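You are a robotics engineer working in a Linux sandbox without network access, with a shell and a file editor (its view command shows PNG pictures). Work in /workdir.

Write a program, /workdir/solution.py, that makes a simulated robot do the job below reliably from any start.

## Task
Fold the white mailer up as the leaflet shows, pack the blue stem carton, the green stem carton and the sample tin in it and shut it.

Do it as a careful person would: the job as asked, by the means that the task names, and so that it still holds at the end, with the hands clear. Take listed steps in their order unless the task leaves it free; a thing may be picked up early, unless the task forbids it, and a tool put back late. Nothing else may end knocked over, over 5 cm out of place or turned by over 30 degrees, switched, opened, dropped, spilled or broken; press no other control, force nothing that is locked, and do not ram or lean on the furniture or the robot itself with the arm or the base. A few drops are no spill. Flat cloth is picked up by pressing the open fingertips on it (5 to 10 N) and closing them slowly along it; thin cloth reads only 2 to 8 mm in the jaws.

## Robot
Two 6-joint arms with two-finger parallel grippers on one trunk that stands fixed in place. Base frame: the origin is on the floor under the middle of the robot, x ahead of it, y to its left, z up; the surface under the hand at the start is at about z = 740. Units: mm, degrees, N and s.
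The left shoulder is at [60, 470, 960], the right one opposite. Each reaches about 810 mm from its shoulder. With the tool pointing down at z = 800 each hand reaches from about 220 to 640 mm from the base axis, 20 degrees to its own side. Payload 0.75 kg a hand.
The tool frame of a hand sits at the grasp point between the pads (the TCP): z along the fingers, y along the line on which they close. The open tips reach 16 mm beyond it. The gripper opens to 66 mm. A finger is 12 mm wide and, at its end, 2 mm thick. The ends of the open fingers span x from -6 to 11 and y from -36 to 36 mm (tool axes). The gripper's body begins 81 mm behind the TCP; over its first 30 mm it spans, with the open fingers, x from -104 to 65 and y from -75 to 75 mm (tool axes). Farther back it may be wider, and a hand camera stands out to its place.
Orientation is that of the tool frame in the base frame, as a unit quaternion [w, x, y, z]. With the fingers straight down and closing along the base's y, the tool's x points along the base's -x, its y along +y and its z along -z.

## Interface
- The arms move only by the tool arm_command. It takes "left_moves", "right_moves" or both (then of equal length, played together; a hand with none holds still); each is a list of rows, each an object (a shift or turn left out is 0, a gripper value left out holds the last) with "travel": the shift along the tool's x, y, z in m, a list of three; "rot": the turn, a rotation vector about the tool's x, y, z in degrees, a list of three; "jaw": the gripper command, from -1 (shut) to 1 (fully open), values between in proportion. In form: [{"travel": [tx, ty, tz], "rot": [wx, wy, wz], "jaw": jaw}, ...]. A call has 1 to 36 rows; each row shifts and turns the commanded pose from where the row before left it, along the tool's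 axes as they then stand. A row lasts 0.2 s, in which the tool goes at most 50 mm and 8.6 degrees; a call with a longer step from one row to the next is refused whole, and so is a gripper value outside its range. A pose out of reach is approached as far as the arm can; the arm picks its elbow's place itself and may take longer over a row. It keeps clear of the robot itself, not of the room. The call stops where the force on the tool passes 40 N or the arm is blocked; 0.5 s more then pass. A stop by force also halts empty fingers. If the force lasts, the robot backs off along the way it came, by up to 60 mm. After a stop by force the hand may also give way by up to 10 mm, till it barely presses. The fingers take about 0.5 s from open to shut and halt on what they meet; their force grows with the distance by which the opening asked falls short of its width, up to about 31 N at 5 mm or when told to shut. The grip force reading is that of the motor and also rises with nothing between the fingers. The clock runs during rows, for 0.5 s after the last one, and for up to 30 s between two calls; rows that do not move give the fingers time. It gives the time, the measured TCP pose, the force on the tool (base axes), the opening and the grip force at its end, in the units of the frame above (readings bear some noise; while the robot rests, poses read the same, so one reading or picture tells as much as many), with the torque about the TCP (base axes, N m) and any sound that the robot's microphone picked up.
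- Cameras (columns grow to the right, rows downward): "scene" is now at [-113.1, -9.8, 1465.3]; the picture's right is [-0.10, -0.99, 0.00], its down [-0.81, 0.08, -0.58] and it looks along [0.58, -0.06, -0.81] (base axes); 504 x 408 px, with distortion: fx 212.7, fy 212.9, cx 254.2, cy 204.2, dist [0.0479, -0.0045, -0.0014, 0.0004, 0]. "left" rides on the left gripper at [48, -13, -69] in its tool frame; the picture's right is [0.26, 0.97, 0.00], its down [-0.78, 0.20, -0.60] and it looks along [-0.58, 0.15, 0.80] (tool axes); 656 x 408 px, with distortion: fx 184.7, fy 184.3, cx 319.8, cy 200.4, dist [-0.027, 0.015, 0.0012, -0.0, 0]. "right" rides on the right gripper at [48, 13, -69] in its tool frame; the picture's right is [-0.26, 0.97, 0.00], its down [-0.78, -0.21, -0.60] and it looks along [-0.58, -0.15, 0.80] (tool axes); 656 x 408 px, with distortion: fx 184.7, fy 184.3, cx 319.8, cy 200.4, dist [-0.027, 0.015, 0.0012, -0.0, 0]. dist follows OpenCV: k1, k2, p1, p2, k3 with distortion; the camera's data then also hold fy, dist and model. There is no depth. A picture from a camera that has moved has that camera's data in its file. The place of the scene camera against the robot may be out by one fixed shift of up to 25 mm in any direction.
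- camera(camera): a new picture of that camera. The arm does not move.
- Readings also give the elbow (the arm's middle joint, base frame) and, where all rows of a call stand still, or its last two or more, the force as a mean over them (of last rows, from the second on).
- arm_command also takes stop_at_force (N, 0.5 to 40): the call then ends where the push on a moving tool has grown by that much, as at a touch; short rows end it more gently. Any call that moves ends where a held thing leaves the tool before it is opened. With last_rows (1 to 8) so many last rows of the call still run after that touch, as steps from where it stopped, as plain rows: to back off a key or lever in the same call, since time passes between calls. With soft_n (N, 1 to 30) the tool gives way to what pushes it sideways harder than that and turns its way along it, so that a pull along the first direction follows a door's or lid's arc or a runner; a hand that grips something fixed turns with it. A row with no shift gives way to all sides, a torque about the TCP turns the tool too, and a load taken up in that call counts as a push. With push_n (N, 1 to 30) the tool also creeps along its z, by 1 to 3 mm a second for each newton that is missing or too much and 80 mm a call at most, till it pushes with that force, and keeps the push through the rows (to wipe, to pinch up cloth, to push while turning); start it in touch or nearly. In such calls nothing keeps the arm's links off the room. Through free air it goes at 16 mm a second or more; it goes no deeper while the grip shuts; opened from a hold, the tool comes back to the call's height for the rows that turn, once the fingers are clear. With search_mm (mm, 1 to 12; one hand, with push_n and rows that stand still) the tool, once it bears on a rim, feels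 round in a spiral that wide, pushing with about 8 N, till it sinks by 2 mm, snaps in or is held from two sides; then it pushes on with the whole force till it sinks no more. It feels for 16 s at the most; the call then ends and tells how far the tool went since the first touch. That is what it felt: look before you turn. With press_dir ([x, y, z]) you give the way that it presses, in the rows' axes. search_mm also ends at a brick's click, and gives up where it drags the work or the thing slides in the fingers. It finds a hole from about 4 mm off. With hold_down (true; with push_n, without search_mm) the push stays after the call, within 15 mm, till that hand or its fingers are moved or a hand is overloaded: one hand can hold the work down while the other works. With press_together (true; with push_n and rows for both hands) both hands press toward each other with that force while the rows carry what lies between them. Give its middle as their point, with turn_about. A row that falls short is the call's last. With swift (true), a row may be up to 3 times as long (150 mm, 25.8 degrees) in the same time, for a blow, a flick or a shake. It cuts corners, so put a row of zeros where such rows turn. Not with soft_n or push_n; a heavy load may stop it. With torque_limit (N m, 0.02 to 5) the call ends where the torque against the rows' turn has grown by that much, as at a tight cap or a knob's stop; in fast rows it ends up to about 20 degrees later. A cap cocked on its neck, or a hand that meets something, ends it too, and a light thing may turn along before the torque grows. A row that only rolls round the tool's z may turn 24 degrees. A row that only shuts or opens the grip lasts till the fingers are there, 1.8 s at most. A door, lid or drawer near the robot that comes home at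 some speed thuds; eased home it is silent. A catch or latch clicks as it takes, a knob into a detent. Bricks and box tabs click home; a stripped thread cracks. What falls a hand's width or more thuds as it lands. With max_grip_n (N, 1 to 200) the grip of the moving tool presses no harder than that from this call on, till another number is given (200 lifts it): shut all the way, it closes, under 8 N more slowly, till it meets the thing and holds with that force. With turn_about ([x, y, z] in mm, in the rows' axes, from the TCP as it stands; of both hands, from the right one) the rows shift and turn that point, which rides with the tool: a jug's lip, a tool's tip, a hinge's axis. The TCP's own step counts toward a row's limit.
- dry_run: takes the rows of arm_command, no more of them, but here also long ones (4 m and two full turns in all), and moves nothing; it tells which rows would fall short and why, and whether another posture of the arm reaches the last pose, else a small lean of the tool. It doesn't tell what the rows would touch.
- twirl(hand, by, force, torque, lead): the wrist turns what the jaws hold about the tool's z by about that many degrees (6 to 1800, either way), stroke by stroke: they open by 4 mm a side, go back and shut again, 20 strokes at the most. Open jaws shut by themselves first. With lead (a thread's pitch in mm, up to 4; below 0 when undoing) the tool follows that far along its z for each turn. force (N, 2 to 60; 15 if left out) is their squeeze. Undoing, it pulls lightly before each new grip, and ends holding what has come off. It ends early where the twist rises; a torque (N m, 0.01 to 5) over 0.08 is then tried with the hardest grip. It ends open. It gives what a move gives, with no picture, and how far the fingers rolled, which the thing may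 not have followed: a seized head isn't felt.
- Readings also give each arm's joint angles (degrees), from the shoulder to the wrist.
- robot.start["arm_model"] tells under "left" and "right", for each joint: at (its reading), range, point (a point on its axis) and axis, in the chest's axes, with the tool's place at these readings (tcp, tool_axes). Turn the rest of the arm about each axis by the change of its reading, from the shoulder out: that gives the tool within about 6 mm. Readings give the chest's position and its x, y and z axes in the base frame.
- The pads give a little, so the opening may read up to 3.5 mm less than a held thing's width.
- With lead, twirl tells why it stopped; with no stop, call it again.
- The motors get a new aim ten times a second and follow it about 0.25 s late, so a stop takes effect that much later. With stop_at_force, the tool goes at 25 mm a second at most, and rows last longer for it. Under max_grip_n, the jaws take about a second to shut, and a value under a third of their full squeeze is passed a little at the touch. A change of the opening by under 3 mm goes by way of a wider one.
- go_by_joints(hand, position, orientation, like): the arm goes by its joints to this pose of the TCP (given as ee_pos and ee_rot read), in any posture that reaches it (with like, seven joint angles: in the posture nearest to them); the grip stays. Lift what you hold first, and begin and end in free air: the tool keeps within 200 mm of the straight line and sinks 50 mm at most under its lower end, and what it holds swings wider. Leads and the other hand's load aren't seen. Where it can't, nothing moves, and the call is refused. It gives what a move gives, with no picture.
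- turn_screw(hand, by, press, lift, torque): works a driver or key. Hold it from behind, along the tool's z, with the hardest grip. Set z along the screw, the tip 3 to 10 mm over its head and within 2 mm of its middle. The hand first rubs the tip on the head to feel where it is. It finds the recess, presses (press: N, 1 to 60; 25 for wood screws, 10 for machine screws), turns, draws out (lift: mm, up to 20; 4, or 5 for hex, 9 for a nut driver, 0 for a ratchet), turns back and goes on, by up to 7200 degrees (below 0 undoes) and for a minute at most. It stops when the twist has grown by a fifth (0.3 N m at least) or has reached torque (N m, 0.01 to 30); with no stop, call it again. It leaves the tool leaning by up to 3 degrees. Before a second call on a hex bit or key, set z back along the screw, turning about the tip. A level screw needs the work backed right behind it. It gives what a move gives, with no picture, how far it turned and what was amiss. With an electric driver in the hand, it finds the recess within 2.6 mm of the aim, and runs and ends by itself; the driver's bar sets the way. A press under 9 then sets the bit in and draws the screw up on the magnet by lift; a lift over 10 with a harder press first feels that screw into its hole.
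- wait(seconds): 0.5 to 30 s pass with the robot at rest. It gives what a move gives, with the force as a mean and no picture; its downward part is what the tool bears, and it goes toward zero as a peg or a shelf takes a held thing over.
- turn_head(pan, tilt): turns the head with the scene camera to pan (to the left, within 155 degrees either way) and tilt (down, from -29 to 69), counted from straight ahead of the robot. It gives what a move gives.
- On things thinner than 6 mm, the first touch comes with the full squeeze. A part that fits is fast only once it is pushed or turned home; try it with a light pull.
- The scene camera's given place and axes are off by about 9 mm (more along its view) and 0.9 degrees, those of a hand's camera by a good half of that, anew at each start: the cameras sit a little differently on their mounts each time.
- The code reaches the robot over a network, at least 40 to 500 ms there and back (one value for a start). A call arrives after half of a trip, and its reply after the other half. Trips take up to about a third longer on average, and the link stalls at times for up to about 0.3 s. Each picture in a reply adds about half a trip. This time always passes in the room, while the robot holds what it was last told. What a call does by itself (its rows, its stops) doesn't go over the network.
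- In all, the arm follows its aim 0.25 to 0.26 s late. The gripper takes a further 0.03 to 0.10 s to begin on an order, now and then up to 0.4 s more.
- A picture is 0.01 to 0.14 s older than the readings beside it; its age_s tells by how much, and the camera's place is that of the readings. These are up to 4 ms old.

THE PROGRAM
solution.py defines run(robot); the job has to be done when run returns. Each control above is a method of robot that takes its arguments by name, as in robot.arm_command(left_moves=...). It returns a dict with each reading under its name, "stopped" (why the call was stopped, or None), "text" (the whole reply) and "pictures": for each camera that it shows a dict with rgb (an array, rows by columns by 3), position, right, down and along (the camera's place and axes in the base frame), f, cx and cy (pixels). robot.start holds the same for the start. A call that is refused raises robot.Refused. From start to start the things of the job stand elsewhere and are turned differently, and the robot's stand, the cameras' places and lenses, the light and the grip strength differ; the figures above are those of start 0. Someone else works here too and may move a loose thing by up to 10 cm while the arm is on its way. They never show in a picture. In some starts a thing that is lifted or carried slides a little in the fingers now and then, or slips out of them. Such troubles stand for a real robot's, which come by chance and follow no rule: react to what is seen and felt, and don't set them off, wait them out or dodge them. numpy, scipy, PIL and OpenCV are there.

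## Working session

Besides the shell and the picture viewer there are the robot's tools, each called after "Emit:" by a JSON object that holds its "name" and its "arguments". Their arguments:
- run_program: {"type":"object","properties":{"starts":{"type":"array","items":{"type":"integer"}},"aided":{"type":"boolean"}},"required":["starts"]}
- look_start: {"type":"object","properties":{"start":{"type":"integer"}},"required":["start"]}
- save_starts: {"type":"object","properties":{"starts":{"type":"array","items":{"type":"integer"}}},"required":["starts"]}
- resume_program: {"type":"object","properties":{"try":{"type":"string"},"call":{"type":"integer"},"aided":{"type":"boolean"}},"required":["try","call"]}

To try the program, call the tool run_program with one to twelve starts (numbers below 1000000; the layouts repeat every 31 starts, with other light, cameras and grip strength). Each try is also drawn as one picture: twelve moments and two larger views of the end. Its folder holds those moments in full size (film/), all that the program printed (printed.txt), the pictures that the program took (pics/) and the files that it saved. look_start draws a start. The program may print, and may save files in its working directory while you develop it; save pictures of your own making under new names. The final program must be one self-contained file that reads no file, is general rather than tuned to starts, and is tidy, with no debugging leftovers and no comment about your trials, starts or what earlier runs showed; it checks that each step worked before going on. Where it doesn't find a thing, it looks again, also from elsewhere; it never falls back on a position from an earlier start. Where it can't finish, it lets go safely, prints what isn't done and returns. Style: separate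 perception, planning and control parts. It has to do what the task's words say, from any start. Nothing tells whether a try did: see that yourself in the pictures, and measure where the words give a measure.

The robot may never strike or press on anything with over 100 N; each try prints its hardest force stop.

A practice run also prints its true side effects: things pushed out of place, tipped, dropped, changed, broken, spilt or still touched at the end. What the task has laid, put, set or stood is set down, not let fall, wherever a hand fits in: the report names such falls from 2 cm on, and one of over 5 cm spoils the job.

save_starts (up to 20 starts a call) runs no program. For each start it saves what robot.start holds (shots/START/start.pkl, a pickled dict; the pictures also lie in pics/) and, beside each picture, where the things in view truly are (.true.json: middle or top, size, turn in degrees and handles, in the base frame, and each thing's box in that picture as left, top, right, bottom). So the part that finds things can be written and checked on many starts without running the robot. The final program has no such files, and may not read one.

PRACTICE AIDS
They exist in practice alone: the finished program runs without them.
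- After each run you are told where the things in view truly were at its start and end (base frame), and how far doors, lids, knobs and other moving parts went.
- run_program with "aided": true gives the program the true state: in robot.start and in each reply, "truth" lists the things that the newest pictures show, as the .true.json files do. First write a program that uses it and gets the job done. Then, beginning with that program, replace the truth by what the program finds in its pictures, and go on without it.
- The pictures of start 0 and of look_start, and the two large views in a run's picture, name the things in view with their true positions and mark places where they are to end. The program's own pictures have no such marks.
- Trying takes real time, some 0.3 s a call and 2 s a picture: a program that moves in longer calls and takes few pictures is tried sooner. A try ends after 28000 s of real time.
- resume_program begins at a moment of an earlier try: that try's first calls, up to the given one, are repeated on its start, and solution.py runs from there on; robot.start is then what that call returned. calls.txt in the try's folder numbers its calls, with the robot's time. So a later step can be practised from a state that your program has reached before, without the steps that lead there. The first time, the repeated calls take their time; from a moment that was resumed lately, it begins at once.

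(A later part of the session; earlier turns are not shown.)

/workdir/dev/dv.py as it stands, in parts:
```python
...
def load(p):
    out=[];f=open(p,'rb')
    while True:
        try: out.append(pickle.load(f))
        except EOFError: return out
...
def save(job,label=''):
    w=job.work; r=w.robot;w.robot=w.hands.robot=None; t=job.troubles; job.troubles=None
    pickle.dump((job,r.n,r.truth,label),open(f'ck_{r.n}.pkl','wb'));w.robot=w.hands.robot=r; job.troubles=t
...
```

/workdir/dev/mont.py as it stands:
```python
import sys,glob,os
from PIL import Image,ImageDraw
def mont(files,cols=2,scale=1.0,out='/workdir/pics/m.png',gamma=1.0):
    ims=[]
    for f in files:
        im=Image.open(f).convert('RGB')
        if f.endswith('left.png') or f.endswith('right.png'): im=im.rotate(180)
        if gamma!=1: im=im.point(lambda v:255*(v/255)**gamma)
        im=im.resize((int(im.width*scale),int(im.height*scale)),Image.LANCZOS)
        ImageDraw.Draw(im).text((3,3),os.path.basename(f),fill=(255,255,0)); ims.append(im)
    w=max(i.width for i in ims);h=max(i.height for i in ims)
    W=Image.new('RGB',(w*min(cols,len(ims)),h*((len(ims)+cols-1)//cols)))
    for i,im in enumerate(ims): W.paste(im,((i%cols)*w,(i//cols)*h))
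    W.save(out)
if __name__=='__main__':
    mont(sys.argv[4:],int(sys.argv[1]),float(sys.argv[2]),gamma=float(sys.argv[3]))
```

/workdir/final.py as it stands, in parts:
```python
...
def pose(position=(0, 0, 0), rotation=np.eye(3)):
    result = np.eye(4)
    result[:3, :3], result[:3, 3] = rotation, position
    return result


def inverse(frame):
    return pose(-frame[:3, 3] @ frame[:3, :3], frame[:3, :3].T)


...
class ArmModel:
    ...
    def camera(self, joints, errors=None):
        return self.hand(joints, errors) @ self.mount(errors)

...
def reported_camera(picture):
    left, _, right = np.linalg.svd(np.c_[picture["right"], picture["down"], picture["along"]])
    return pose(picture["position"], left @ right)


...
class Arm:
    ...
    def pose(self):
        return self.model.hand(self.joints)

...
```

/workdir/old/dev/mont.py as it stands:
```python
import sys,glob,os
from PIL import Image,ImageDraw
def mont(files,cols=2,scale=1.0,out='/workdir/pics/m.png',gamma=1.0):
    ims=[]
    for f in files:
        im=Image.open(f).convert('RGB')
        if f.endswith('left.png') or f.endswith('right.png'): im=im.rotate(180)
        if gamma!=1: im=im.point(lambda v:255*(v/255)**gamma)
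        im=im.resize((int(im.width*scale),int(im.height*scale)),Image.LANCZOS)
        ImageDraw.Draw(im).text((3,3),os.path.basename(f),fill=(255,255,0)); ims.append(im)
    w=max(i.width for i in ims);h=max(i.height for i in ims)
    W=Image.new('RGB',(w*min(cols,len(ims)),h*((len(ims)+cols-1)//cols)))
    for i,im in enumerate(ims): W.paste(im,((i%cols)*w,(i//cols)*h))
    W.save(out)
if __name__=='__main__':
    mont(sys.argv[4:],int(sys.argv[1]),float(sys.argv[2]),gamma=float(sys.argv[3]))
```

View /workdir/pics/m.png

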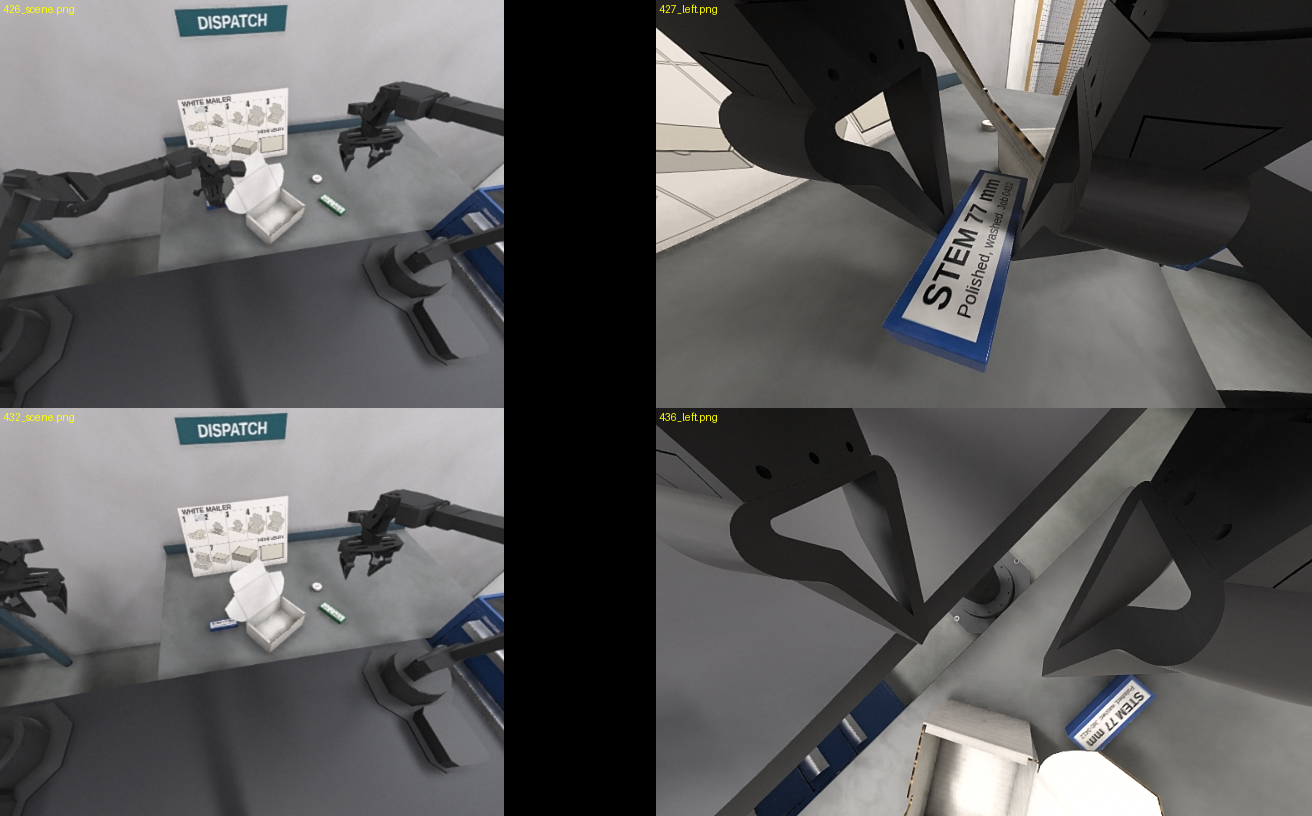

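```bash
cd /workdir; cat src/15_things.py src/35_things.py; sed -n 1,110p src/30_vision.py
```

```text
# ======================================================================
# Models: the things to pack
# ======================================================================


class Thing:
    """A carton or the tin; its place is the middle of its underside, with x along its length."""

    def __init__(self, name, size, colour=None):
        self.name, self.colour, self.place = name, colour, None
        self.length, self.width, self.height = size

    def block(self, place=None):
        if self.colour is None:
            corners = [heading(angle) * self.width / 2 + UP * z for angle in range(0, 360, 45) for z in (0, self.height)]
        else:
            corners = cuboid((-0.5, 0.5), (-0.5, 0.5), (0, 1)) * (self.length, self.width, self.height)
        return apply(self.place if place is None else place, corners)


def things_to_pack():
    return [Thing("blue stem carton", (100, 34, 18), "blue"), Thing("green stem carton", (100, 34, 18), "green"),
            Thing("sample tin", (41, 41, 17))]
# ======================================================================
# Perception: the things to pack
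# ======================================================================

TIN_LABEL_RADIUS = 18.5


def level_grid(low, high, z, cell):
    xs, ys = np.meshgrid(np.arange(low[0], high[0], cell), np.arange(low[1], high[1], cell))
    return np.stack([xs, ys, np.full(xs.shape, float(z))], -1)


def find_carton(view, carton, grid):
    """The place at which a carton's outline fits a patch of its colour, or None."""
    shown, pixels = view.shows(grid), view.pixels(grid)
    levels = np.array([sample(np.log(gaussian_filter(view.rgb[..., index] + 12.0, 0.6)), pixels) for index in range(3)])
    red, green, blue = levels - np.median((levels - levels.mean(0))[:, shown], 1)[:, None, None]
    tint = shown * (np.minimum(blue - red, 1.5 * (blue - green)) / 1.8 if carton.colour == "blue"
                    else np.minimum(green - red, 1.5 * (green - blue)))
    eye, top = view.camera[:3, 3], grid[0, 0, 2]
    directions = np.array([heading(angle) for angle in range(0, 360, 10)]).T

    def place_at(values):
        return pose((values[0], values[1], top - carton.height), turn(UP * values[2]))

    def misfit(values, extent):
        rays = carton.block(place_at(values)) - eye
        return ((eye + rays * (top - eye[2]) / rays[:, 2:]) @ directions).max(0) + values[3] - extent

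    gap = np.ones((int(8 / (grid[0, 1, 0] - grid[0, 0, 0])),) * 2, np.uint8)
    count, patches = cv2.connectedComponents(cv2.dilate((tint > 0.06).astype(np.uint8), gap))
    best, least = None, 2 + 0.6 * np.linalg.norm(grid.mean((0, 1)) - eye) / view.focal[0]
    for index in range(1, count):
        strong = np.percentile(tint[patches == index], 95)
        points = grid[(patches == index) & (tint > max(0.06, 0.17 * strong))]
        if strong > 0.15 and 60 < np.ptp(points, axis=0).max() < 150:
            along = np.linalg.eigh(np.cov(points[:, :2].T))[1][:, 1]
            guess = np.r_[points.mean(0)[:2], np.arctan2(along[1], along[0]) / RAD, 0]
            fit = least_squares(misfit, guess, loss="soft_l1", args=((points @ directions).max(0),))
            error = np.abs(fit.fun).mean() + abs(fit.x[3]) / 4
            if error < least:
                best, least = place_at(fit.x), error
    return best


def find_tin(view, tin, grid):
    """The place at which the picture grows darker all round the tin's white label, or None."""
    cell = grid[0, 1, 0] - grid[0, 0, 0]
    slopes = slopes_of(sample(view.shade, view.pixels(grid)), 1.8 / cell) * view.shows(grid)
    drops = []
    for x, y, _ in map(heading, range(0, 360, 15)):
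        drop = -(slopes[0] * x + slopes[1] * y) - 0.5 * np.abs(slopes[0] * y - slopes[1] * x)
        drops.append(np.roll(drop, np.round(-TIN_LABEL_RADIUS / cell * np.array((y, x))).astype(int), (0, 1)))
    score = np.sort(drops, 0)[2:14].mean(0)
    if score.max() < 0.3:
        return None
    peak = grid[np.unravel_index(score.argmax(), score.shape)]
    near = (score > 0.7 * score.max()) & (np.linalg.norm(grid - peak, axis=-1) < 8)
    return pose(grid[near].mean(0) - tin.height * UP)


def find_thing(view, thing, low, high, floor, cell):
    """Search a rectangle of a level surface for a thing that lies on it."""
    grid = level_grid(low, high, floor + thing.height, cell)
    if not view.shows(grid).any():
        return None
    return (find_tin if thing.colour is None else find_carton)(view, thing, grid)
# ======================================================================
# Perception: pictures, and the mailer's edges in them
# ======================================================================

EDGE_SPACING = 3.5


def reported_camera(picture):
    left, _, right = np.linalg.svd(np.c_[picture["right"], picture["down"], picture["along"]])
    return pose(picture["position"], left @ right)


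def slopes_of(image, blur):
    """The image's gradient, with strong edges levelled off."""
    slopes = np.array([gaussian_filter(image, blur, order=order) for order in ((0, 1), (1, 0))]) * blur
    return slopes / (np.hypot(*slopes) + 0.04)


class View:
    """A picture with its camera's place and a mask of what the robot hides."""

    def __init__(self, picture, camera, spread):
        self.rgb = np.asarray(picture["rgb"])
        self.shade = np.log(gaussian_filter(self.rgb.mean(2), 0.6) + 40)
        self.focal = np.array([picture["f"], picture.get("fy", picture["f"])])
        self.centre = np.array([picture["cx"], picture["cy"]])
        self.distortion = np.array(picture.get("dist", np.zeros(5)), float)
        self.camera, self.reported = camera, reported_camera(picture)
        self.spread = np.repeat(spread, 3).astype(float)
        self.robot_depth = np.full(self.shade.shape, np.inf, np.float32)
        self.filtered = {}

    def slopes(self, blur):
        if ("slopes", blur) not in self.filtered:
            self.filtered["slopes", blur] = slopes_of(self.shade, blur)
        return self.filtered["slopes", blur]

    def brownness(self, blur):
        """From 0 to 1: how much browner than its surroundings each pixel is."""
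        if ("brown", blur) not in self.filtered:
            red, _, blue = np.moveaxis(self.rgb + 15.0, 2, 0)
            tint = gaussian_filter(np.log(red / blue), 0.8 * blur)
            around = cv2.medianBlur(np.clip(tint * 200 + 100, 0, 255).astype(np.uint8), 31) / 200 - 0.5
            self.filtered["brown", blur] = np.clip((tint - around - 0.02) / 0.2, 0, 1)
        return self.filtered["brown", blur]

    def with_shade(self, shade):
        other = copy.copy(self)
        other.shade, other.filtered = shade, {}
        return other

    def pixels(self, points, camera=None):
        local = apply(inverse(self.camera if camera is None else camera), points)
        depth = np.maximum(local[..., 2], np.hypot(local[..., 0], local[..., 1]) / 2.6 + 1e-6)
        x, y = local[..., 0] / depth, local[..., 1] / depth
        k1, k2, p1, p2, k3 = self.distortion
        r2 = x * x + y * y
        radial = 1 + r2 * (k1 + r2 * (k2 + r2 * k3))
        return np.stack([x * radial + 2 * p1 * x * y + p2 * (r2 + 2 * x * x),
                         y * radial + 2 * p2 * x * y + p1 * (r2 + 2 * y * y)], -1) * self.focal + self.centre

    def hide(self, blocks, margin=3):
        """Note convex blocks of the robot that may stand in front of things."""
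        share = np.linspace(0, 1, 9)[:, None, None, None]
        for block in blocks:
            points = (share * block[:, None] + (1 - share) * block[None]).reshape(-1, 3)
            local = apply(inverse(self.camera), points)
            ahead = local[:, 2] > 1
            if ahead.sum() < 3:
                continue
            hull = cv2.convexHull(np.round(self.pixels(points[ahead])).astype(np.int32))
            cover = cv2.fillConvexPoly(np.zeros(self.shade.shape, np.uint8), hull, 1)
            cover = cv2.polylines(cover, [hull], True, 1, 2 * margin) > 0
            self.robot_depth[cover] = np.minimum(self.robot_depth[cover], np.linalg.norm(local[ahead], axis=1).min())

    def shows(self, points, camera=None):
        """Which points lie in the picture and not behind the robot."""
        camera = self.camera if camera is None else camera
        column, row = np.moveaxis(np.round(self.pixels(points, camera)).astype(int), -1, 0)
        height, width = self.shade.shape
        inside = (column > 2) & (column < width - 3) & (row > 2) & (row < height - 3)
        depth = self.robot_depth[row.clip(0, height - 1), column.clip(0, width - 1)]
        return inside & (np.linalg.norm(points - camera[:3, 3], axis=-1) < depth)

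    def across(self, points, along, outward, camera=None):
        """Pixels of edge points, and the edges' outward normals in the picture."""
        pixels = self.pixels(points, camera)
        normals = unit(self.pixels(points + along, camera) - pixels)[:, ::-1] * (1, -1)
        flip = np.sign(((self.pixels(points + outward, camera) - pixels) * normals).sum(1))
        return pixels, normals * flip[:, None]


def sample(image, pixels):
    return map_coordinates(image, [pixels[..., 1], pixels[..., 0]], order=1, mode="nearest")


def outline_samples(outline, spacing):
    """Points along a closed anticlockwise outline, with their tangents and outward normals."""
    points, tangents = [], []
    for start, end in zip(outline, np.roll(outline, -1, 0)):
        count = max(1, round(np.linalg.norm(end - start) / spacing))
        points += [start + (end - start) * (index + 0.5) / count for index in range(count)]
        tangents += [unit(end - start)] * count
    points, tangents = (np.pad(np.array(part), ((0, 0), (0, 1))) for part in (points, tangents))
    return points, tangents, np.cross(tangents, UP)


class CardEdges:
    """Sample points on the cut edges and creases of all panels."""
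```

```bash
cd /workdir; cat src/20_arm.py
```

```text
# ======================================================================
# Models: the arms
# ======================================================================
# A hand's pose is that of its tool frame moved to the middle of the fingertips.

JOINT_AXES = np.array([UP, Y_AXIS, Y_AXIS, X_AXIS, Y_AXIS, X_AXIS])
LINKS = np.array([(0, 0, 0), (59.55, 0, 300), (200, 0, 0), (100, 0, 0), (69.74, 0, 0), (130, 0, 0)], float)
JOINT_RANGE = np.array([(-170, 170), (-100, 69), (-78, 86), (-170, 170), (-102, 123), (-172, 172)], float)
FLANGE_TO_TOOL = turn(Y_AXIS * 90)
TOOL_TO_TIP = pose((3.0, 0.0, 16.0))
FULL_OPENING = 66.0

FINGER_WEDGE = np.array([(x * half, y, z) for half, ys, z in ((4.9, (0, 1.5), 0), (18, (0, 22), -55))
                         for x in (-1, 1) for y in ys], float)
FINGER_ROOT = cuboid((-18, 26), (0, 29), (-97, -52))
HAND_BODY = [cuboid((-26, 32), (-75, 75), (-128, -97)), cuboid((-25, 25), (-30, 30), (-216, -128)),
             cuboid((-107, -25), (-24, 24), (-145, -97)), cuboid((35, 62), (-28, 28), (-112, -80))]


def finger_blocks(opening):
    """Convex blocks of both fingers, in the hand's frame."""
    return [(block + (0, opening / 2, 0)) * (1, side, 1)
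            for block in (FINGER_WEDGE, FINGER_ROOT) for side in (-1, 1)]


class ArmModel:
    """Kinematics of one arm, as its motors read it and as it truly is."""

    # Joint offsets, shift and lean of the base, link lengths, shift and turn of the camera.
    ERROR_SPREAD = np.array([1.5, 1.5, 1.5, 3, 1.5, 1.5, 3, 3, 3, .5, .5, 1, 1, 5, 5, 5, .5, .5, .5])

    def __init__(self, shoulder, camera_mount):
        self.shoulder = np.array(shoulder, float)
        self.camera_mount = camera_mount
        self.errors = np.zeros(len(self.ERROR_SPREAD))

    def chain(self, joints, errors=None):
        """The hand's pose, and a point on each joint's axis with the axis."""
        errors = self.errors if errors is None else errors
        point, rotation = self.shoulder + errors[6:9], turn((errors[9], errors[10], 0))
        stretch = (1, 1 + errors[11] / 306, 1 + errors[12] / 200, 1, 1, 1)
        points, axes = [], []
        for axis, link, angle, scale in zip(JOINT_AXES, LINKS, joints + errors[:6], stretch):
            points.append(point)
            axes.append(rotation @ axis)
            rotation = rotation @ turn(axis * angle)
            point = point + rotation @ link * scale
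        return pose(point, rotation @ FLANGE_TO_TOOL) @ TOOL_TO_TIP, np.array(points), np.array(axes)

    def hand(self, joints, errors=None):
        return self.chain(joints, errors)[0]

    def tool_as_read(self, joints):
        return self.hand(joints, 0 * self.errors) @ inverse(TOOL_TO_TIP)

    def mount(self, errors=None):
        return nudged(self.camera_mount, (self.errors if errors is None else errors)[13:])

    def camera(self, joints, errors=None):
        return self.hand(joints, errors) @ self.mount(errors)

    def jacobian(self, joints, errors=None):
        hand, points, axes = self.chain(joints, errors)
        return hand, np.r_[np.cross(axes, hand[:3, 3] - points).T * RAD, axes.T]

    def solve(self, target, joints, errors=None):
        """Joints near the given ones that put the hand at the target, or None."""
        for _ in range(40):
            hand, jacobian = self.jacobian(joints, errors)
            miss = difference(target, hand)
            if np.abs(miss).max() < 0.01:
                return joints
            step = np.linalg.solve(jacobian.T @ jacobian + 1e-4 * np.eye(6), jacobian.T @ miss)
            joints = joints + step * min(1, 20 / np.abs(step).max())
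        return None

    def posture(self, target):
        """The elbow-up joints for a hand pose, or None where it is out of reach."""
        flange = target[:3, :3] @ FLANGE_TO_TOOL.T
        wrist = (target @ inverse(TOOL_TO_TIP))[:3, 3] - flange @ LINKS[4:].sum(0) - self.shoulder
        upper, fore, span = np.linalg.norm(LINKS[1]), LINKS[2:4, 0].sum(), np.linalg.norm(wrist)
        if not 150 < span < upper + fore:
            return None
        rise = np.arcsin(wrist[2] / span)
        upper_rise = rise + np.arccos((upper ** 2 + span ** 2 - fore ** 2) / (2 * upper * span))
        fore_rise = rise - np.arccos((fore ** 2 + span ** 2 - upper ** 2) / (2 * fore * span))
        waist = np.arctan2(wrist[1], wrist[0]) / RAD
        shoulder = (np.arctan2(LINKS[1, 2], LINKS[1, 0]) - upper_rise) / RAD
        rest = (turn(UP * waist) @ turn(-Y_AXIS * fore_rise / RAD)).T @ flange
        wrist_joints = np.array([np.arctan2(rest[1, 0], -rest[2, 0]), np.arccos(np.clip(rest[0, 0], -1, 1)),
                                 np.arctan2(rest[0, 1], rest[0, 2])]) / RAD
        if abs(wrist_joints[0]) > 115:
            wrist_joints = wrapped(wrist_joints * (1, -1, 1) + (180, 0, 180))
        joints = self.solve(target, np.r_[waist, shoulder, -fore_rise / RAD - shoulder, wrist_joints] - self.errors[:6])
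        return self.within_range(joints)

    @staticmethod
    def within_range(joints):
        """The joints if they are in range, else None; the hand's twist alone may fall a little short."""
        if joints is None:
            return None
        allowed = np.clip(joints, *JOINT_RANGE.T)
        return allowed if (np.abs(allowed - joints) <= (1, 1, 1, 1, 1, 14)).all() else None

    @staticmethod
    def margin(joints):
        """How far the joints are from the ends of their ranges."""
        return min((joints - JOINT_RANGE[:, 0]).min(), (JOINT_RANGE[:, 1] - joints).min())

    def ease(self, target):
        """How far a pose keeps the arm from its joints' ends, from a straight wrist and from full stretch."""
        joints = self.posture(target)
        return -np.inf if joints is None else min(self.margin(joints), abs(joints[4]), joints[2] + 65)

    def joint_path(self, route, shift, angle):
        """Postures along a route on which each joint turns evenly, in steps of at most this shift and angle."""
        path = [route[0]]
        for start, end in zip(route, route[1:]):
            poses = [self.hand(joints) for joints in np.linspace(start, end, 9)]
            steps = np.array(list(map(difference, poses[1:], poses))).reshape(-1, 2, 3)
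            path += list(np.linspace(start, end, int(8 * (np.linalg.norm(steps, axis=2) / (shift, angle)).max()) + 2)[1:])
        return path

    def weight_torques(self, joints):
        """Torque (N m) of the arm's own weight about each joint."""
        hand, points, axes = self.chain(joints)
        masses = [(1, 0.8, 0.3 * points[1] + 0.7 * points[2]), (2, 0.8, (points[2] + points[3]) / 2),
                  (3, 0.32, (points[3] + points[4]) / 2), (4, 0.41, (points[4] + 2 * points[5]) / 3),
                  (5, 0.7, apply(hand, (-21, 0, -108)))]
        torques = np.zeros(6)
        for joint, mass, centre in masses:
            moments = np.cross(centre - points[:joint + 1], -UP * mass * 0.00981)
            torques[:joint + 1] += (moments * axes[:joint + 1]).sum(1)
        return torques

    def blocks(self, joints, opening):
        """Convex blocks of the fingers, the hand and the arm, in the world."""
        hand, points, _ = self.chain(joints)
        ball = 40 * np.r_[np.eye(3), -np.eye(3), unit(cuboid((-1, 1), (-1, 1), (-1, 1)))]
        limbs = [np.r_[points[2] + ball, points[4] + ball], np.r_[points[1] + 1.8 * ball, points[2] + 1.8 * ball]]
        return [apply(hand, block) for block in finger_blocks(opening) + HAND_BODY] + limbs
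```

```bash
cd /workdir/dev; cat > t30.py <<'E'
from dv import *
import json
j=json.load(open('/workdir/runs/066_start110/pics/427_left.json'))
px=np.array([(884,325),(988,352),(1027,175),(985,170)],float); px=np.c_[655-(px[:,0]-656),407-px[:,1]]
K=np.array([[j['f'],0,j['cx']],[0,j['fy'],j['cy']],[0,0,1]])
obj=np.array([(-50,17,18),(-50,-17,18),(50,-17,18),(50,17,18)],float)
ok,r,t=cv2.solvePnP(obj,px,K,np.array(j['dist'],float),flags=cv2.SOLVEPNP_ITERATIVE)
T=pose(t[:,0],cv2.Rodrigues(r)[0]); C=reported_camera(j)
print('world',C@T)
mount=pose((48,-13,-69),np.array([(0.26,0.97,0),(-.78,.2,-.6),(-.58,.15,.8)]).T)
print('in tool',mount@T); print('tool',C@inverse(mount))
E
python3 t30.py; grep -h spot ../runs/06[45]*/out.txt | cut -c1-70 | head -80 | paste - - 
```

```text
world [[ -0.     0.98   0.18 393.56]
 [ -1.     0.01  -0.06   2.5 ]
 [ -0.06  -0.18   0.98 812.07]
 [  0.     0.     0.     1.  ]]
in tool [[-0.98  0.04 -0.24  6.75]
 [-0.02  0.98  0.18 -0.26]
 [ 0.23  0.18 -0.95 24.4 ]
 [ 0.    0.    0.    1.  ]]
tool [[ -0.     1.     0.   393.43]
 [  0.99   0.01  -0.17   0.03]
 [ -0.18   0.    -0.99 837.47]
 [  0.     0.     0.     1.  ]]
57 spot b 360,154,15 true 356,150,15 z749	72 spot b 561,171,-0 true 557,167,0 z749
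49 spot b 374,131,8 true 370,134,9 z749	64 spot b 561,171,1 true 556,176,1 z749
373 spot b 561,171,1 true 556,176,1 z749	391 spot b 393,-8,-83 true 391,-4,-82 z752
405 spot b 427,-6,-85 true 425,-2,-84 z752	408 spot g 400,-452,-4 true 402,-448,-3 z749
426 spot g 386,-11,-82 true 384,-6,-81 z752	430 spot s 479,-396,0 true 480,-391,-89 z748
447 spot s 404,-10,0 true 402,-6,-1 z769	51 spot b 306,140,9 true 299,137,9 z749
67 spot b 560,173,1 true 553,168,0 z749	72 spot s 531,-260,0 true 522,-264,63 z748
85 spot s 539,-320,0 true 529,-324,62 z748	386 spot b 561,173,0 true 553,168,0 z749
403 spot b 390,-12,-85 true 382,-15,-84 z752	415 spot b 423,-11,90 true 415,-15,-90 z752
418 spot g 477,-426,-2 true 466,-429,-2 z749	438 spot g 386,-12,-84 true 378,-15,-84 z752
442 spot s 539,-320,0 true 529,-324,62 z748	451 spot s 623,-364,0 true 613,-369,63 z748
453 spot s 623,-366,0 true 613,-369,63 z748	471 spot s 403,-11,0 true 394,-15,-30 z769
50 spot b 299,96,-8 true 297,92,-9 z749	66 spot b 561,173,-0 true 560,166,-1 z749
49 spot b 396,141,7 true 390,145,8 z749	65 spot b 559,171,0 true 554,175,1 z749
51 spot b 366,171,6 true 369,170,7 z749	65 spot b 562,171,-0 true 565,169,0 z749
372 spot b 563,171,-1 true 565,169,0 z749	391 spot b 392,-8,-83 true 394,-8,-81 z752
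402 spot b 423,-5,-87 true 426,-6,-87 z752	405 spot g 343,-398,9 true 343,-398,9 z749
422 spot g 381,-9,-82 true 383,-9,-82 z752	426 spot s 440,-377,0 true 441,-378,-60 z748
443 spot s 400,-6,0 true 402,-7,25 z769	50 spot b 360,154,15 true 356,150,15 z749
65 spot b 400,155,10 true 396,151,10 z749	80 spot b 560,171,0 true 556,167,0 z749
455 spot b 560,171,0 true 556,167,0 z749	475 spot b 387,-16,89 true 383,-19,89 z752
489 spot b 421,-20,85 true 417,-24,85 z752	492 spot g 302,-431,-9 true 297,-434,-9 z749
509 spot g 378,-17,89 true 375,-21,89 z752	513 spot s 473,-369,0 true 468,-373,88 z748
530 spot s 398,-18,0 true 394,-23,-16 z769	49 spot b 299,96,-8 true 297,92,-9 z749
65 spot b 559,172,1 true 559,165,0 z749	469 spot b 561,172,0 true 559,165,0 z749
488 spot b 385,-14,88 true 383,-18,88 z752	501 spot b 420,-19,84 true 418,-24,84 z752
504 spot g 376,-375,36 true 370,-379,35 z749	521 spot g 381,-11,89 true 379,-15,88 z752
525 spot s 533,-371,0 true 527,-376,82 z748	542 spot s 401,-15,0 true 398,-20,-20 z769
49 spot b 396,142,7 true 390,145,8 z749	64 spot b 562,171,1 true 556,175,1 z749
375 spot b 562,171,0 true 556,175,1 z749	396 spot b 382,-13,-87 true 378,-9,-86 z752
410 spot b 416,-15,88 true 412,-12,88 z752	422 spot b 424,-17,89 true 419,-13,-90 z752
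425 spot g 301,-437,36 true 299,-434,37 z749	445 spot g 384,-13,-87 true 380,-9,-86 z752
449 spot s 614,-302,0 true 612,-297,57 z748	469 spot s 402,-17,0 true 398,-12,-47 z769
52 spot b 470,121,-11 true 468,126,-10 z749	66 spot b 562,171,0 true 560,177,1 z749
404 spot b 562,172,1 true 560,177,1 z749	425 spot b 396,-9,-90 true 397,-5,-89 z752
438 spot b 427,-12,85 true 428,-8,86 z752	441 spot g 353,-440,27 true 358,-437,27 z749
460 spot g 384,-9,-89 true 386,-5,-88 z752	464 spot s 468,-398,0 true 473,-394,68 z748
482 spot s 404,-11,0 true 405,-8,-31 z769	50 spot b 309,96,-14 true 314,95,-14 z749
65 spot b 559,172,0 true 563,170,0 z749	396 spot b 559,172,1 true 563,170,0 z749
414 spot b 384,-8,89 true 388,-9,-90 z752	424 spot b 415,-11,85 true 419,-13,85 z752
```

```bash
cd /workdir/runs/066_start112; awk '$2>560 && $2<800' calls.txt | awk '{printf "%s:%d:%s ",$1,$2,substr($4,1,1)}'; echo; ls pics | grep png | awk -F_ '$1>230 && $1<400' | sed 's/.png//' | tr '\n' ' '; grep -c camera calls.txt; ls pics | grep -c png; grep -c wait calls.txt
```

```text
233:563:a 234:565:a 235:569:a 236:570:w 237:574:a 238:579:a 239:581:a 240:583:a 241:585:w 242:588:a 243:590:a 244:590:c 245:591:c 246:593:a 247:599:a 248:599:c 249:601:a 250:602:a 251:604:a 252:612:a 253:621:a 254:627:a 255:628:a 256:631:a 257:632:a 258:632:c 259:633:c 260:640:a 261:642:a 262:649:a 263:657:a 264:659:a 265:662:a 266:664:a 267:665:a 268:666:a 269:667:a 270:668:a 271:670:a 272:671:a 273:672:a 274:674:a 275:675:a 276:676:a 277:678:a 278:680:a 279:681:a 280:683:a 281:683:c 282:683:c 283:685:c 284:701:a 285:707:a 286:707:c 287:708:c 288:708:c 289:720:a 290:722:a 291:727:a 292:729:a 293:730:a 294:732:a 295:734:a 296:742:a 297:742:c 298:748:a 299:753:a 300:753:c 301:753:c 302:754:c 303:761:c 304:761:c 305:762:c 306:780:a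 307:786:a 308:786:c 309:786:c 310:787:c 311:793:a 312:795:a 
236_left 237_right 238_scene 243_left 244_scene 256_right 257_scene 267_right 268_scene 281_right 282_scene 285_right 296_right 297_scene 320_right 321_scene 322_left 325_left 326_right 327_scene 336_scene 339_left 340_right 341_scene 342_left 343_right 344_scene 347_left 348_scene 349_right 356_scene 359_left 360_right 361_scene 362_left 363_right 364_scene 367_left 368_scene 369_right 395_right 396_scene 109
112
8
```

View /workdir/runs/066_start112/film.png

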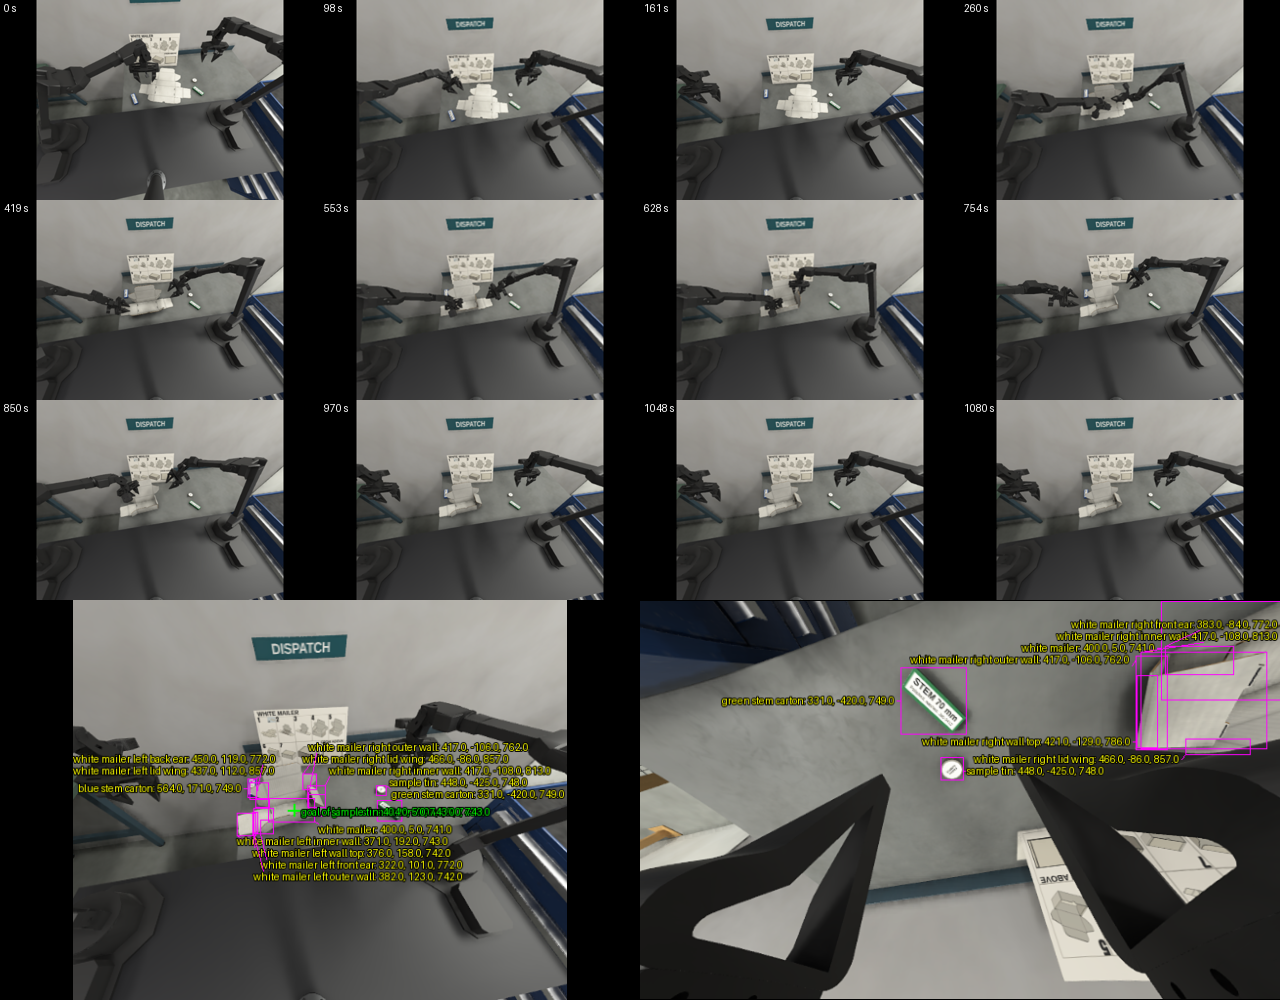

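```bash
cd /workdir/runs; wc -l 065_start40/calls.txt; tail -1 065_start40/out.txt; head -12 065_start40/calls.txt | tr '\n' ' '; ls 065_start40/pics | head -14 | tr '\n' ' '; cd 066_start112/pics;  python3 /workdir/dev/mont.py 2 1.0 1.2 281_right.png 296_right.png 320_right.png 322_left.png 326_right.png 325_left.png
```

```text
618 065_start40/calls.txt
# 618 ALL DONE t1550 real1993
1 2.5 s go_by_joints 2 3.8 s go_by_joints 3 5.1 s turn_head 4 5.5 s camera 5 14.5 s arm_command 6 15.5 s arm_command 7 15.8 s camera 8 19.4 s arm_command 9 19.6 s camera 10 28.5 s arm_command 11 31.7 s arm_command 12 31.9 s camera 000_left.json 000_left.png 000_right.json 000_right.png 000_scene.json 000_scene.png 005_scene.json 005_scene.png 009_right.json 009_right.png 011_right.json 011_right.png 016_right.json 016_right.png 
```

View /workdir/pics/m.png

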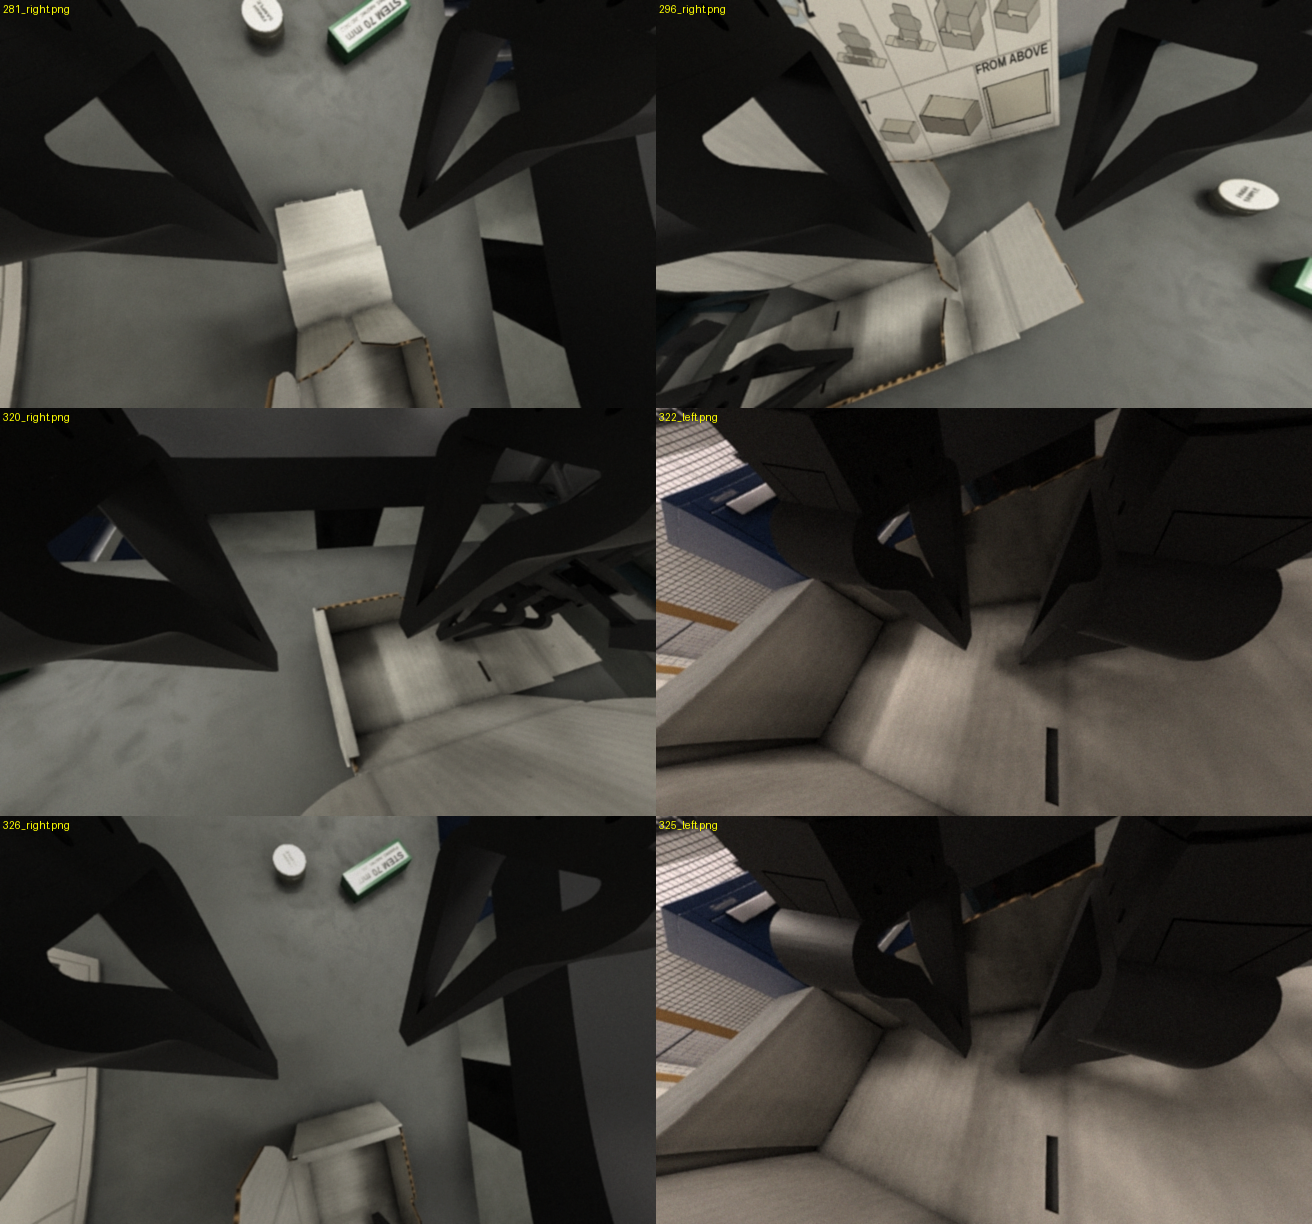

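```bash
cd /workdir/runs/066_start110/pics; python3 - <<'E'
from PIL import Image
a=Image.open('427_left.png').rotate(180).crop((220,0,470,300)).resize((750,900),Image.LANCZOS).point(lambda v:255*(v/255)**.7)
b=Image.open('426_scene.png').crop((160,130,330,260)).resize((850,650),Image.LANCZOS)
W=Image.new('RGB',(1600,900));W.paste(a,(0,0));W.paste(b,(750,0));W.save('/workdir/pics/m.png')
E
```

```text
(no output)
```

View /workdir/pics/m.png

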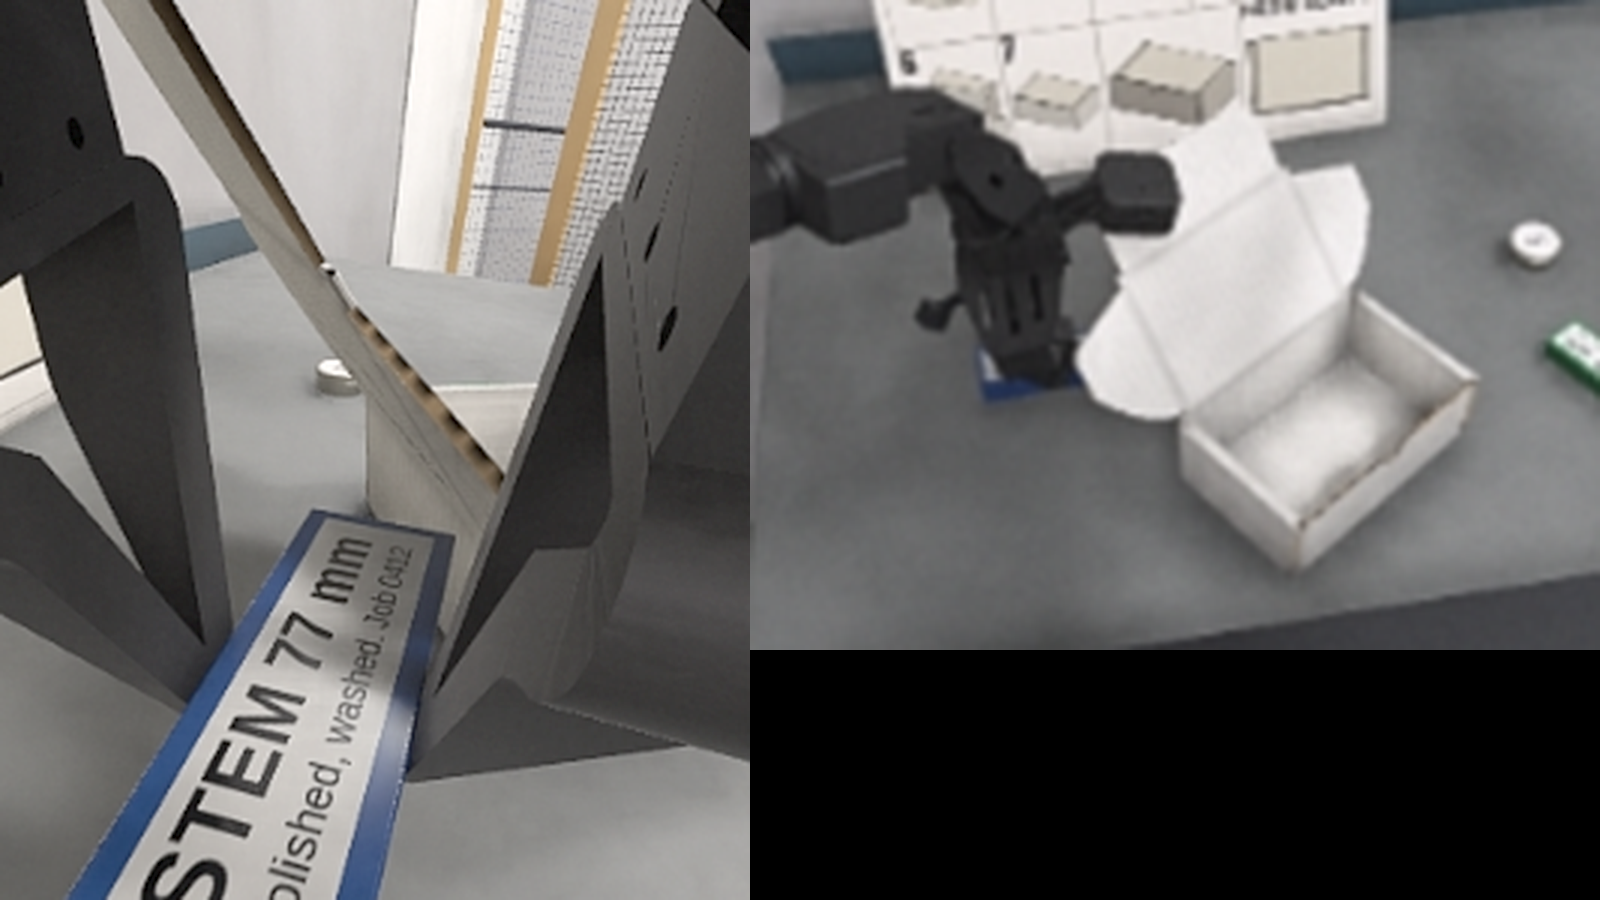

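```bash
cd /workdir; cp solution.py ck/solution_066.py; cat > solution.py <<'E'
def run(robot):
    print(robot.start['text'][:420])
    for c in ('left','scene'):
        r=robot.camera(camera=c)
        for t in r['truth']:
            if t['name'] in ('white mailer','blue stem carton'): print({k:t[k] for k in t if k not in('box',)})
            if t['name'] in ('white mailer lid','white mailer back wall','white mailer left wall top'): print(t['name'],t['now'],t['centre'])
E
```

```text
(no output)
```

Emit:
{"name": "resume_program", "arguments": {"try": "066_start110", "call": 385, "aided": true}}

```text
start 110: the program ran to its end; ended at 944 s after 2 calls; force stops 0; side effects: sm long is still touched; picture: runs/067_start110/film.png
truly, at the start (base frame, mm): white mailer middle [413.0, -142.0, 741.0], turned -121.0 degrees; blue stem carton middle [343.0, 133.0, 749.0], turned 14.0 degrees; white mailer inside top [416.0, -145.0, 743.0], turned -121.0 degrees; green stem carton middle [374.0, -413.0, 749.0], turned 31.0 degrees; sample tin middle [512.0, -400.0, 748.0], turned -89.0 degrees; white mailer left front ear middle [397.0, -6.0, 741.0], turned to -0.0 degrees (shut 90.0, open 0.0); white mailer front wall middle [340.0, -98.0, 741.0], turned to 0.0 degrees (shut 90.0, open 0.0); white mailer left outer wall middle [475.0, -40.0, 741.0], turned to -0.0 degrees (shut 90.0, open 0.0); white mailer left wall top middle [493.0, -10.0, 741.0], turned to 0.0 degrees (shut 90.0, open 0.0); white mailer left inner wall middle [511.0, 19.0, 741.0], turned to 0.0 degrees (shut 90.0, open 0.0); white mailer right inner wall middle [315.0, -304.0, 741.0], turned to 0.0 degrees (shut 90.0, open 0.0); white mailer right front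 ear middle [285.0, -192.0, 741.0], turned to -0.0 degrees (shut 90.0, open 0.0); white mailer right back ear middle [429.0, -279.0, 741.0], turned to 0.0 degrees (shut 90.0, open 0.0); white mailer right wall top middle [333.0, -275.0, 741.0], turned to 0.0 degrees (shut 90.0, open 0.0); white mailer left back ear middle [541.0, -93.0, 741.0], turned to 0.0 degrees (shut 90.0, open 0.0); white mailer right lid wing middle [507.0, -316.0, 741.0], turned to 0.0 degrees (shut 90.0, open 0.0)
truly, at the end (base frame, mm): white mailer middle [340.0, -51.0, 741.0], turned -54.0 degrees; blue stem carton middle [383.0, 170.0, 785.0], turned -87.0 degrees; white mailer inside top [344.0, -48.0, 743.0], turned -54.0 degrees; green stem carton middle [374.0, -413.0, 749.0], turned 31.0 degrees; sample tin middle [512.0, -400.0, 748.0], turned -89.0 degrees; white mailer left lid wing middle [357.0, 85.0, 846.0], turned to 1.1 degrees (shut 90.0, open 0.0); white mailer lid middle [416.0, 5.0, 845.0], turned to -31.3 degrees (shut 90.0, open 0.0); white mailer left outer wall middle [288.0, 21.0, 773.0], turned to 89.6 degrees (shut 90.0, open 0.0); white mailer left wall top middle [290.0, 18.0, 805.0], turned to 81.0 degrees (shut 90.0, open 0.0); white mailer back wall middle [387.0, -17.0, 773.0], turned to 83.2 degrees (shut 90.0, open 0.0); white mailer tuck flap middle [456.0, 34.0, 909.0], turned to 0.6 degrees (shut 90.0, open 0.0); white mailer right lid wing middle [475.0, -76.0, 846.0], turned to 0.0 degrees (shut 90.0, open 0.0); white mailer front wall middle [296.0, -83.0, 773.0], turned to 89.2 degrees (shut 90.0, open 0.0); white mailer right inner wall middle [388.0, -116.0, 775.0], turned to 98.5 degrees (shut 90.0, open 0.0); white mailer right wall top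 middle [391.0, -120.0, 805.0], turned to 80.7 degrees (shut 90.0, open 0.0); white mailer right outer wall middle [392.0, -122.0, 773.0], turned to 89.6 degrees (shut 90.0, open 0.0)
truly, parts that move: white mailer left front ear turns from 90 (shut) to 0 (open) degrees: -0 at the start, -41.1 to 170.6 on the way, 89.5 at the end; white mailer front wall turns from 90 (shut) to 0 (open) degrees: 0 at the start, 0 to 152 on the way, 89.2 at the end; white mailer left outer wall turns from 90 (shut) to 0 (open) degrees: -0 at the start, -0.2 to 90.4 on the way, 89.6 at the end; white mailer left wall top turns from 90 (shut) to 0 (open) degrees: 0 at the start, 0 to 99 on the way, 81 at the end; white mailer left inner wall turns from 90 (shut) to 0 (open) degrees: 0 at the start, -0.1 to 109.9 on the way, 98.3 at the end; white mailer right inner wall turns from 90 (shut) to 0 (open) degrees: 0 at the start, 0 to 109.1 on the way, 98.5 at the end; white mailer right front ear turns from 90 (shut) to 0 (open) degrees: -0 at the start, -41.1 to 152.2 on the way, 89.5 at the end; white mailer right back ear turns from 90 (shut) to 0 (open) degrees: 0 at the start, -60 to 143.9 on the way, 89.4 at the end
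time: 943.5
left_ee_pos: [382.8, 172.3, 793.5]
left_ee_rot: [0.069, 0.702, 0.706, -0.067]
left_contact_force: [-11.8, 8.1, 1.3]
left_torque: [-0.09, -0.35, 0.06]
left_grip_width: 33.4
left_grasp_force: 13.6
left_joint angles: [38.8, 28.5, 0.0, 104.8, 13.2, 40.4, -60.5]
left_elbow: [211.9, 347.0, 1194.9]
right_ee_pos: [326.9, -399.9, 998.5]
right_ee_rot: [-0.006, -0.01, 1.0, 0.006]
right_contact_force: [4.2, 1.4, -1.0
{'name': 'white mailer', 'centre': [340.0, -51.0, 741.0], 'size': [176.0, 108.0, 3.0], 'yaw': -54.0, 'tilt': 0, 'foot_top_z': [740.0, 743.0]}
{'name': 'blue stem carton', 'centre': [383.0, 170.0, 785.0], 'size': [100.0, 34.0, 18.0], 'yaw': -87.0, 'tilt': 1, 'foot_top_z': [776.0, 795.0]}
white mailer lid -31.3 [416.0, 5.0, 845.0]
white mailer left wall top 81.0 [290.0, 18.0, 805.0]
white mailer back wall 83.2 [387.0, -17.0, 773.0]
{'name': 'white mailer', 'centre': [340.0, -51.0, 741.0], 'size': [176.0, 108.0, 3.0], 'yaw': -54.0, 'tilt': 0, 'foot_top_z': [740.0, 743.0]}
{'name': 'blue stem carton', 'centre': [383.0, 170.0, 785.0], 'size': [100.0, 34.0, 18.0], 'yaw': -87.0, 'tilt': 1, 'foot_top_z': [776.0, 795.0]}
white mailer lid -31.3 [416.0, 5.0, 845.0]
white mailer left wall top 81.0 [290.0, 18.0, 805.0]
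white mailer back wall 83.2 [387.0, -17.0, 773.0]
```

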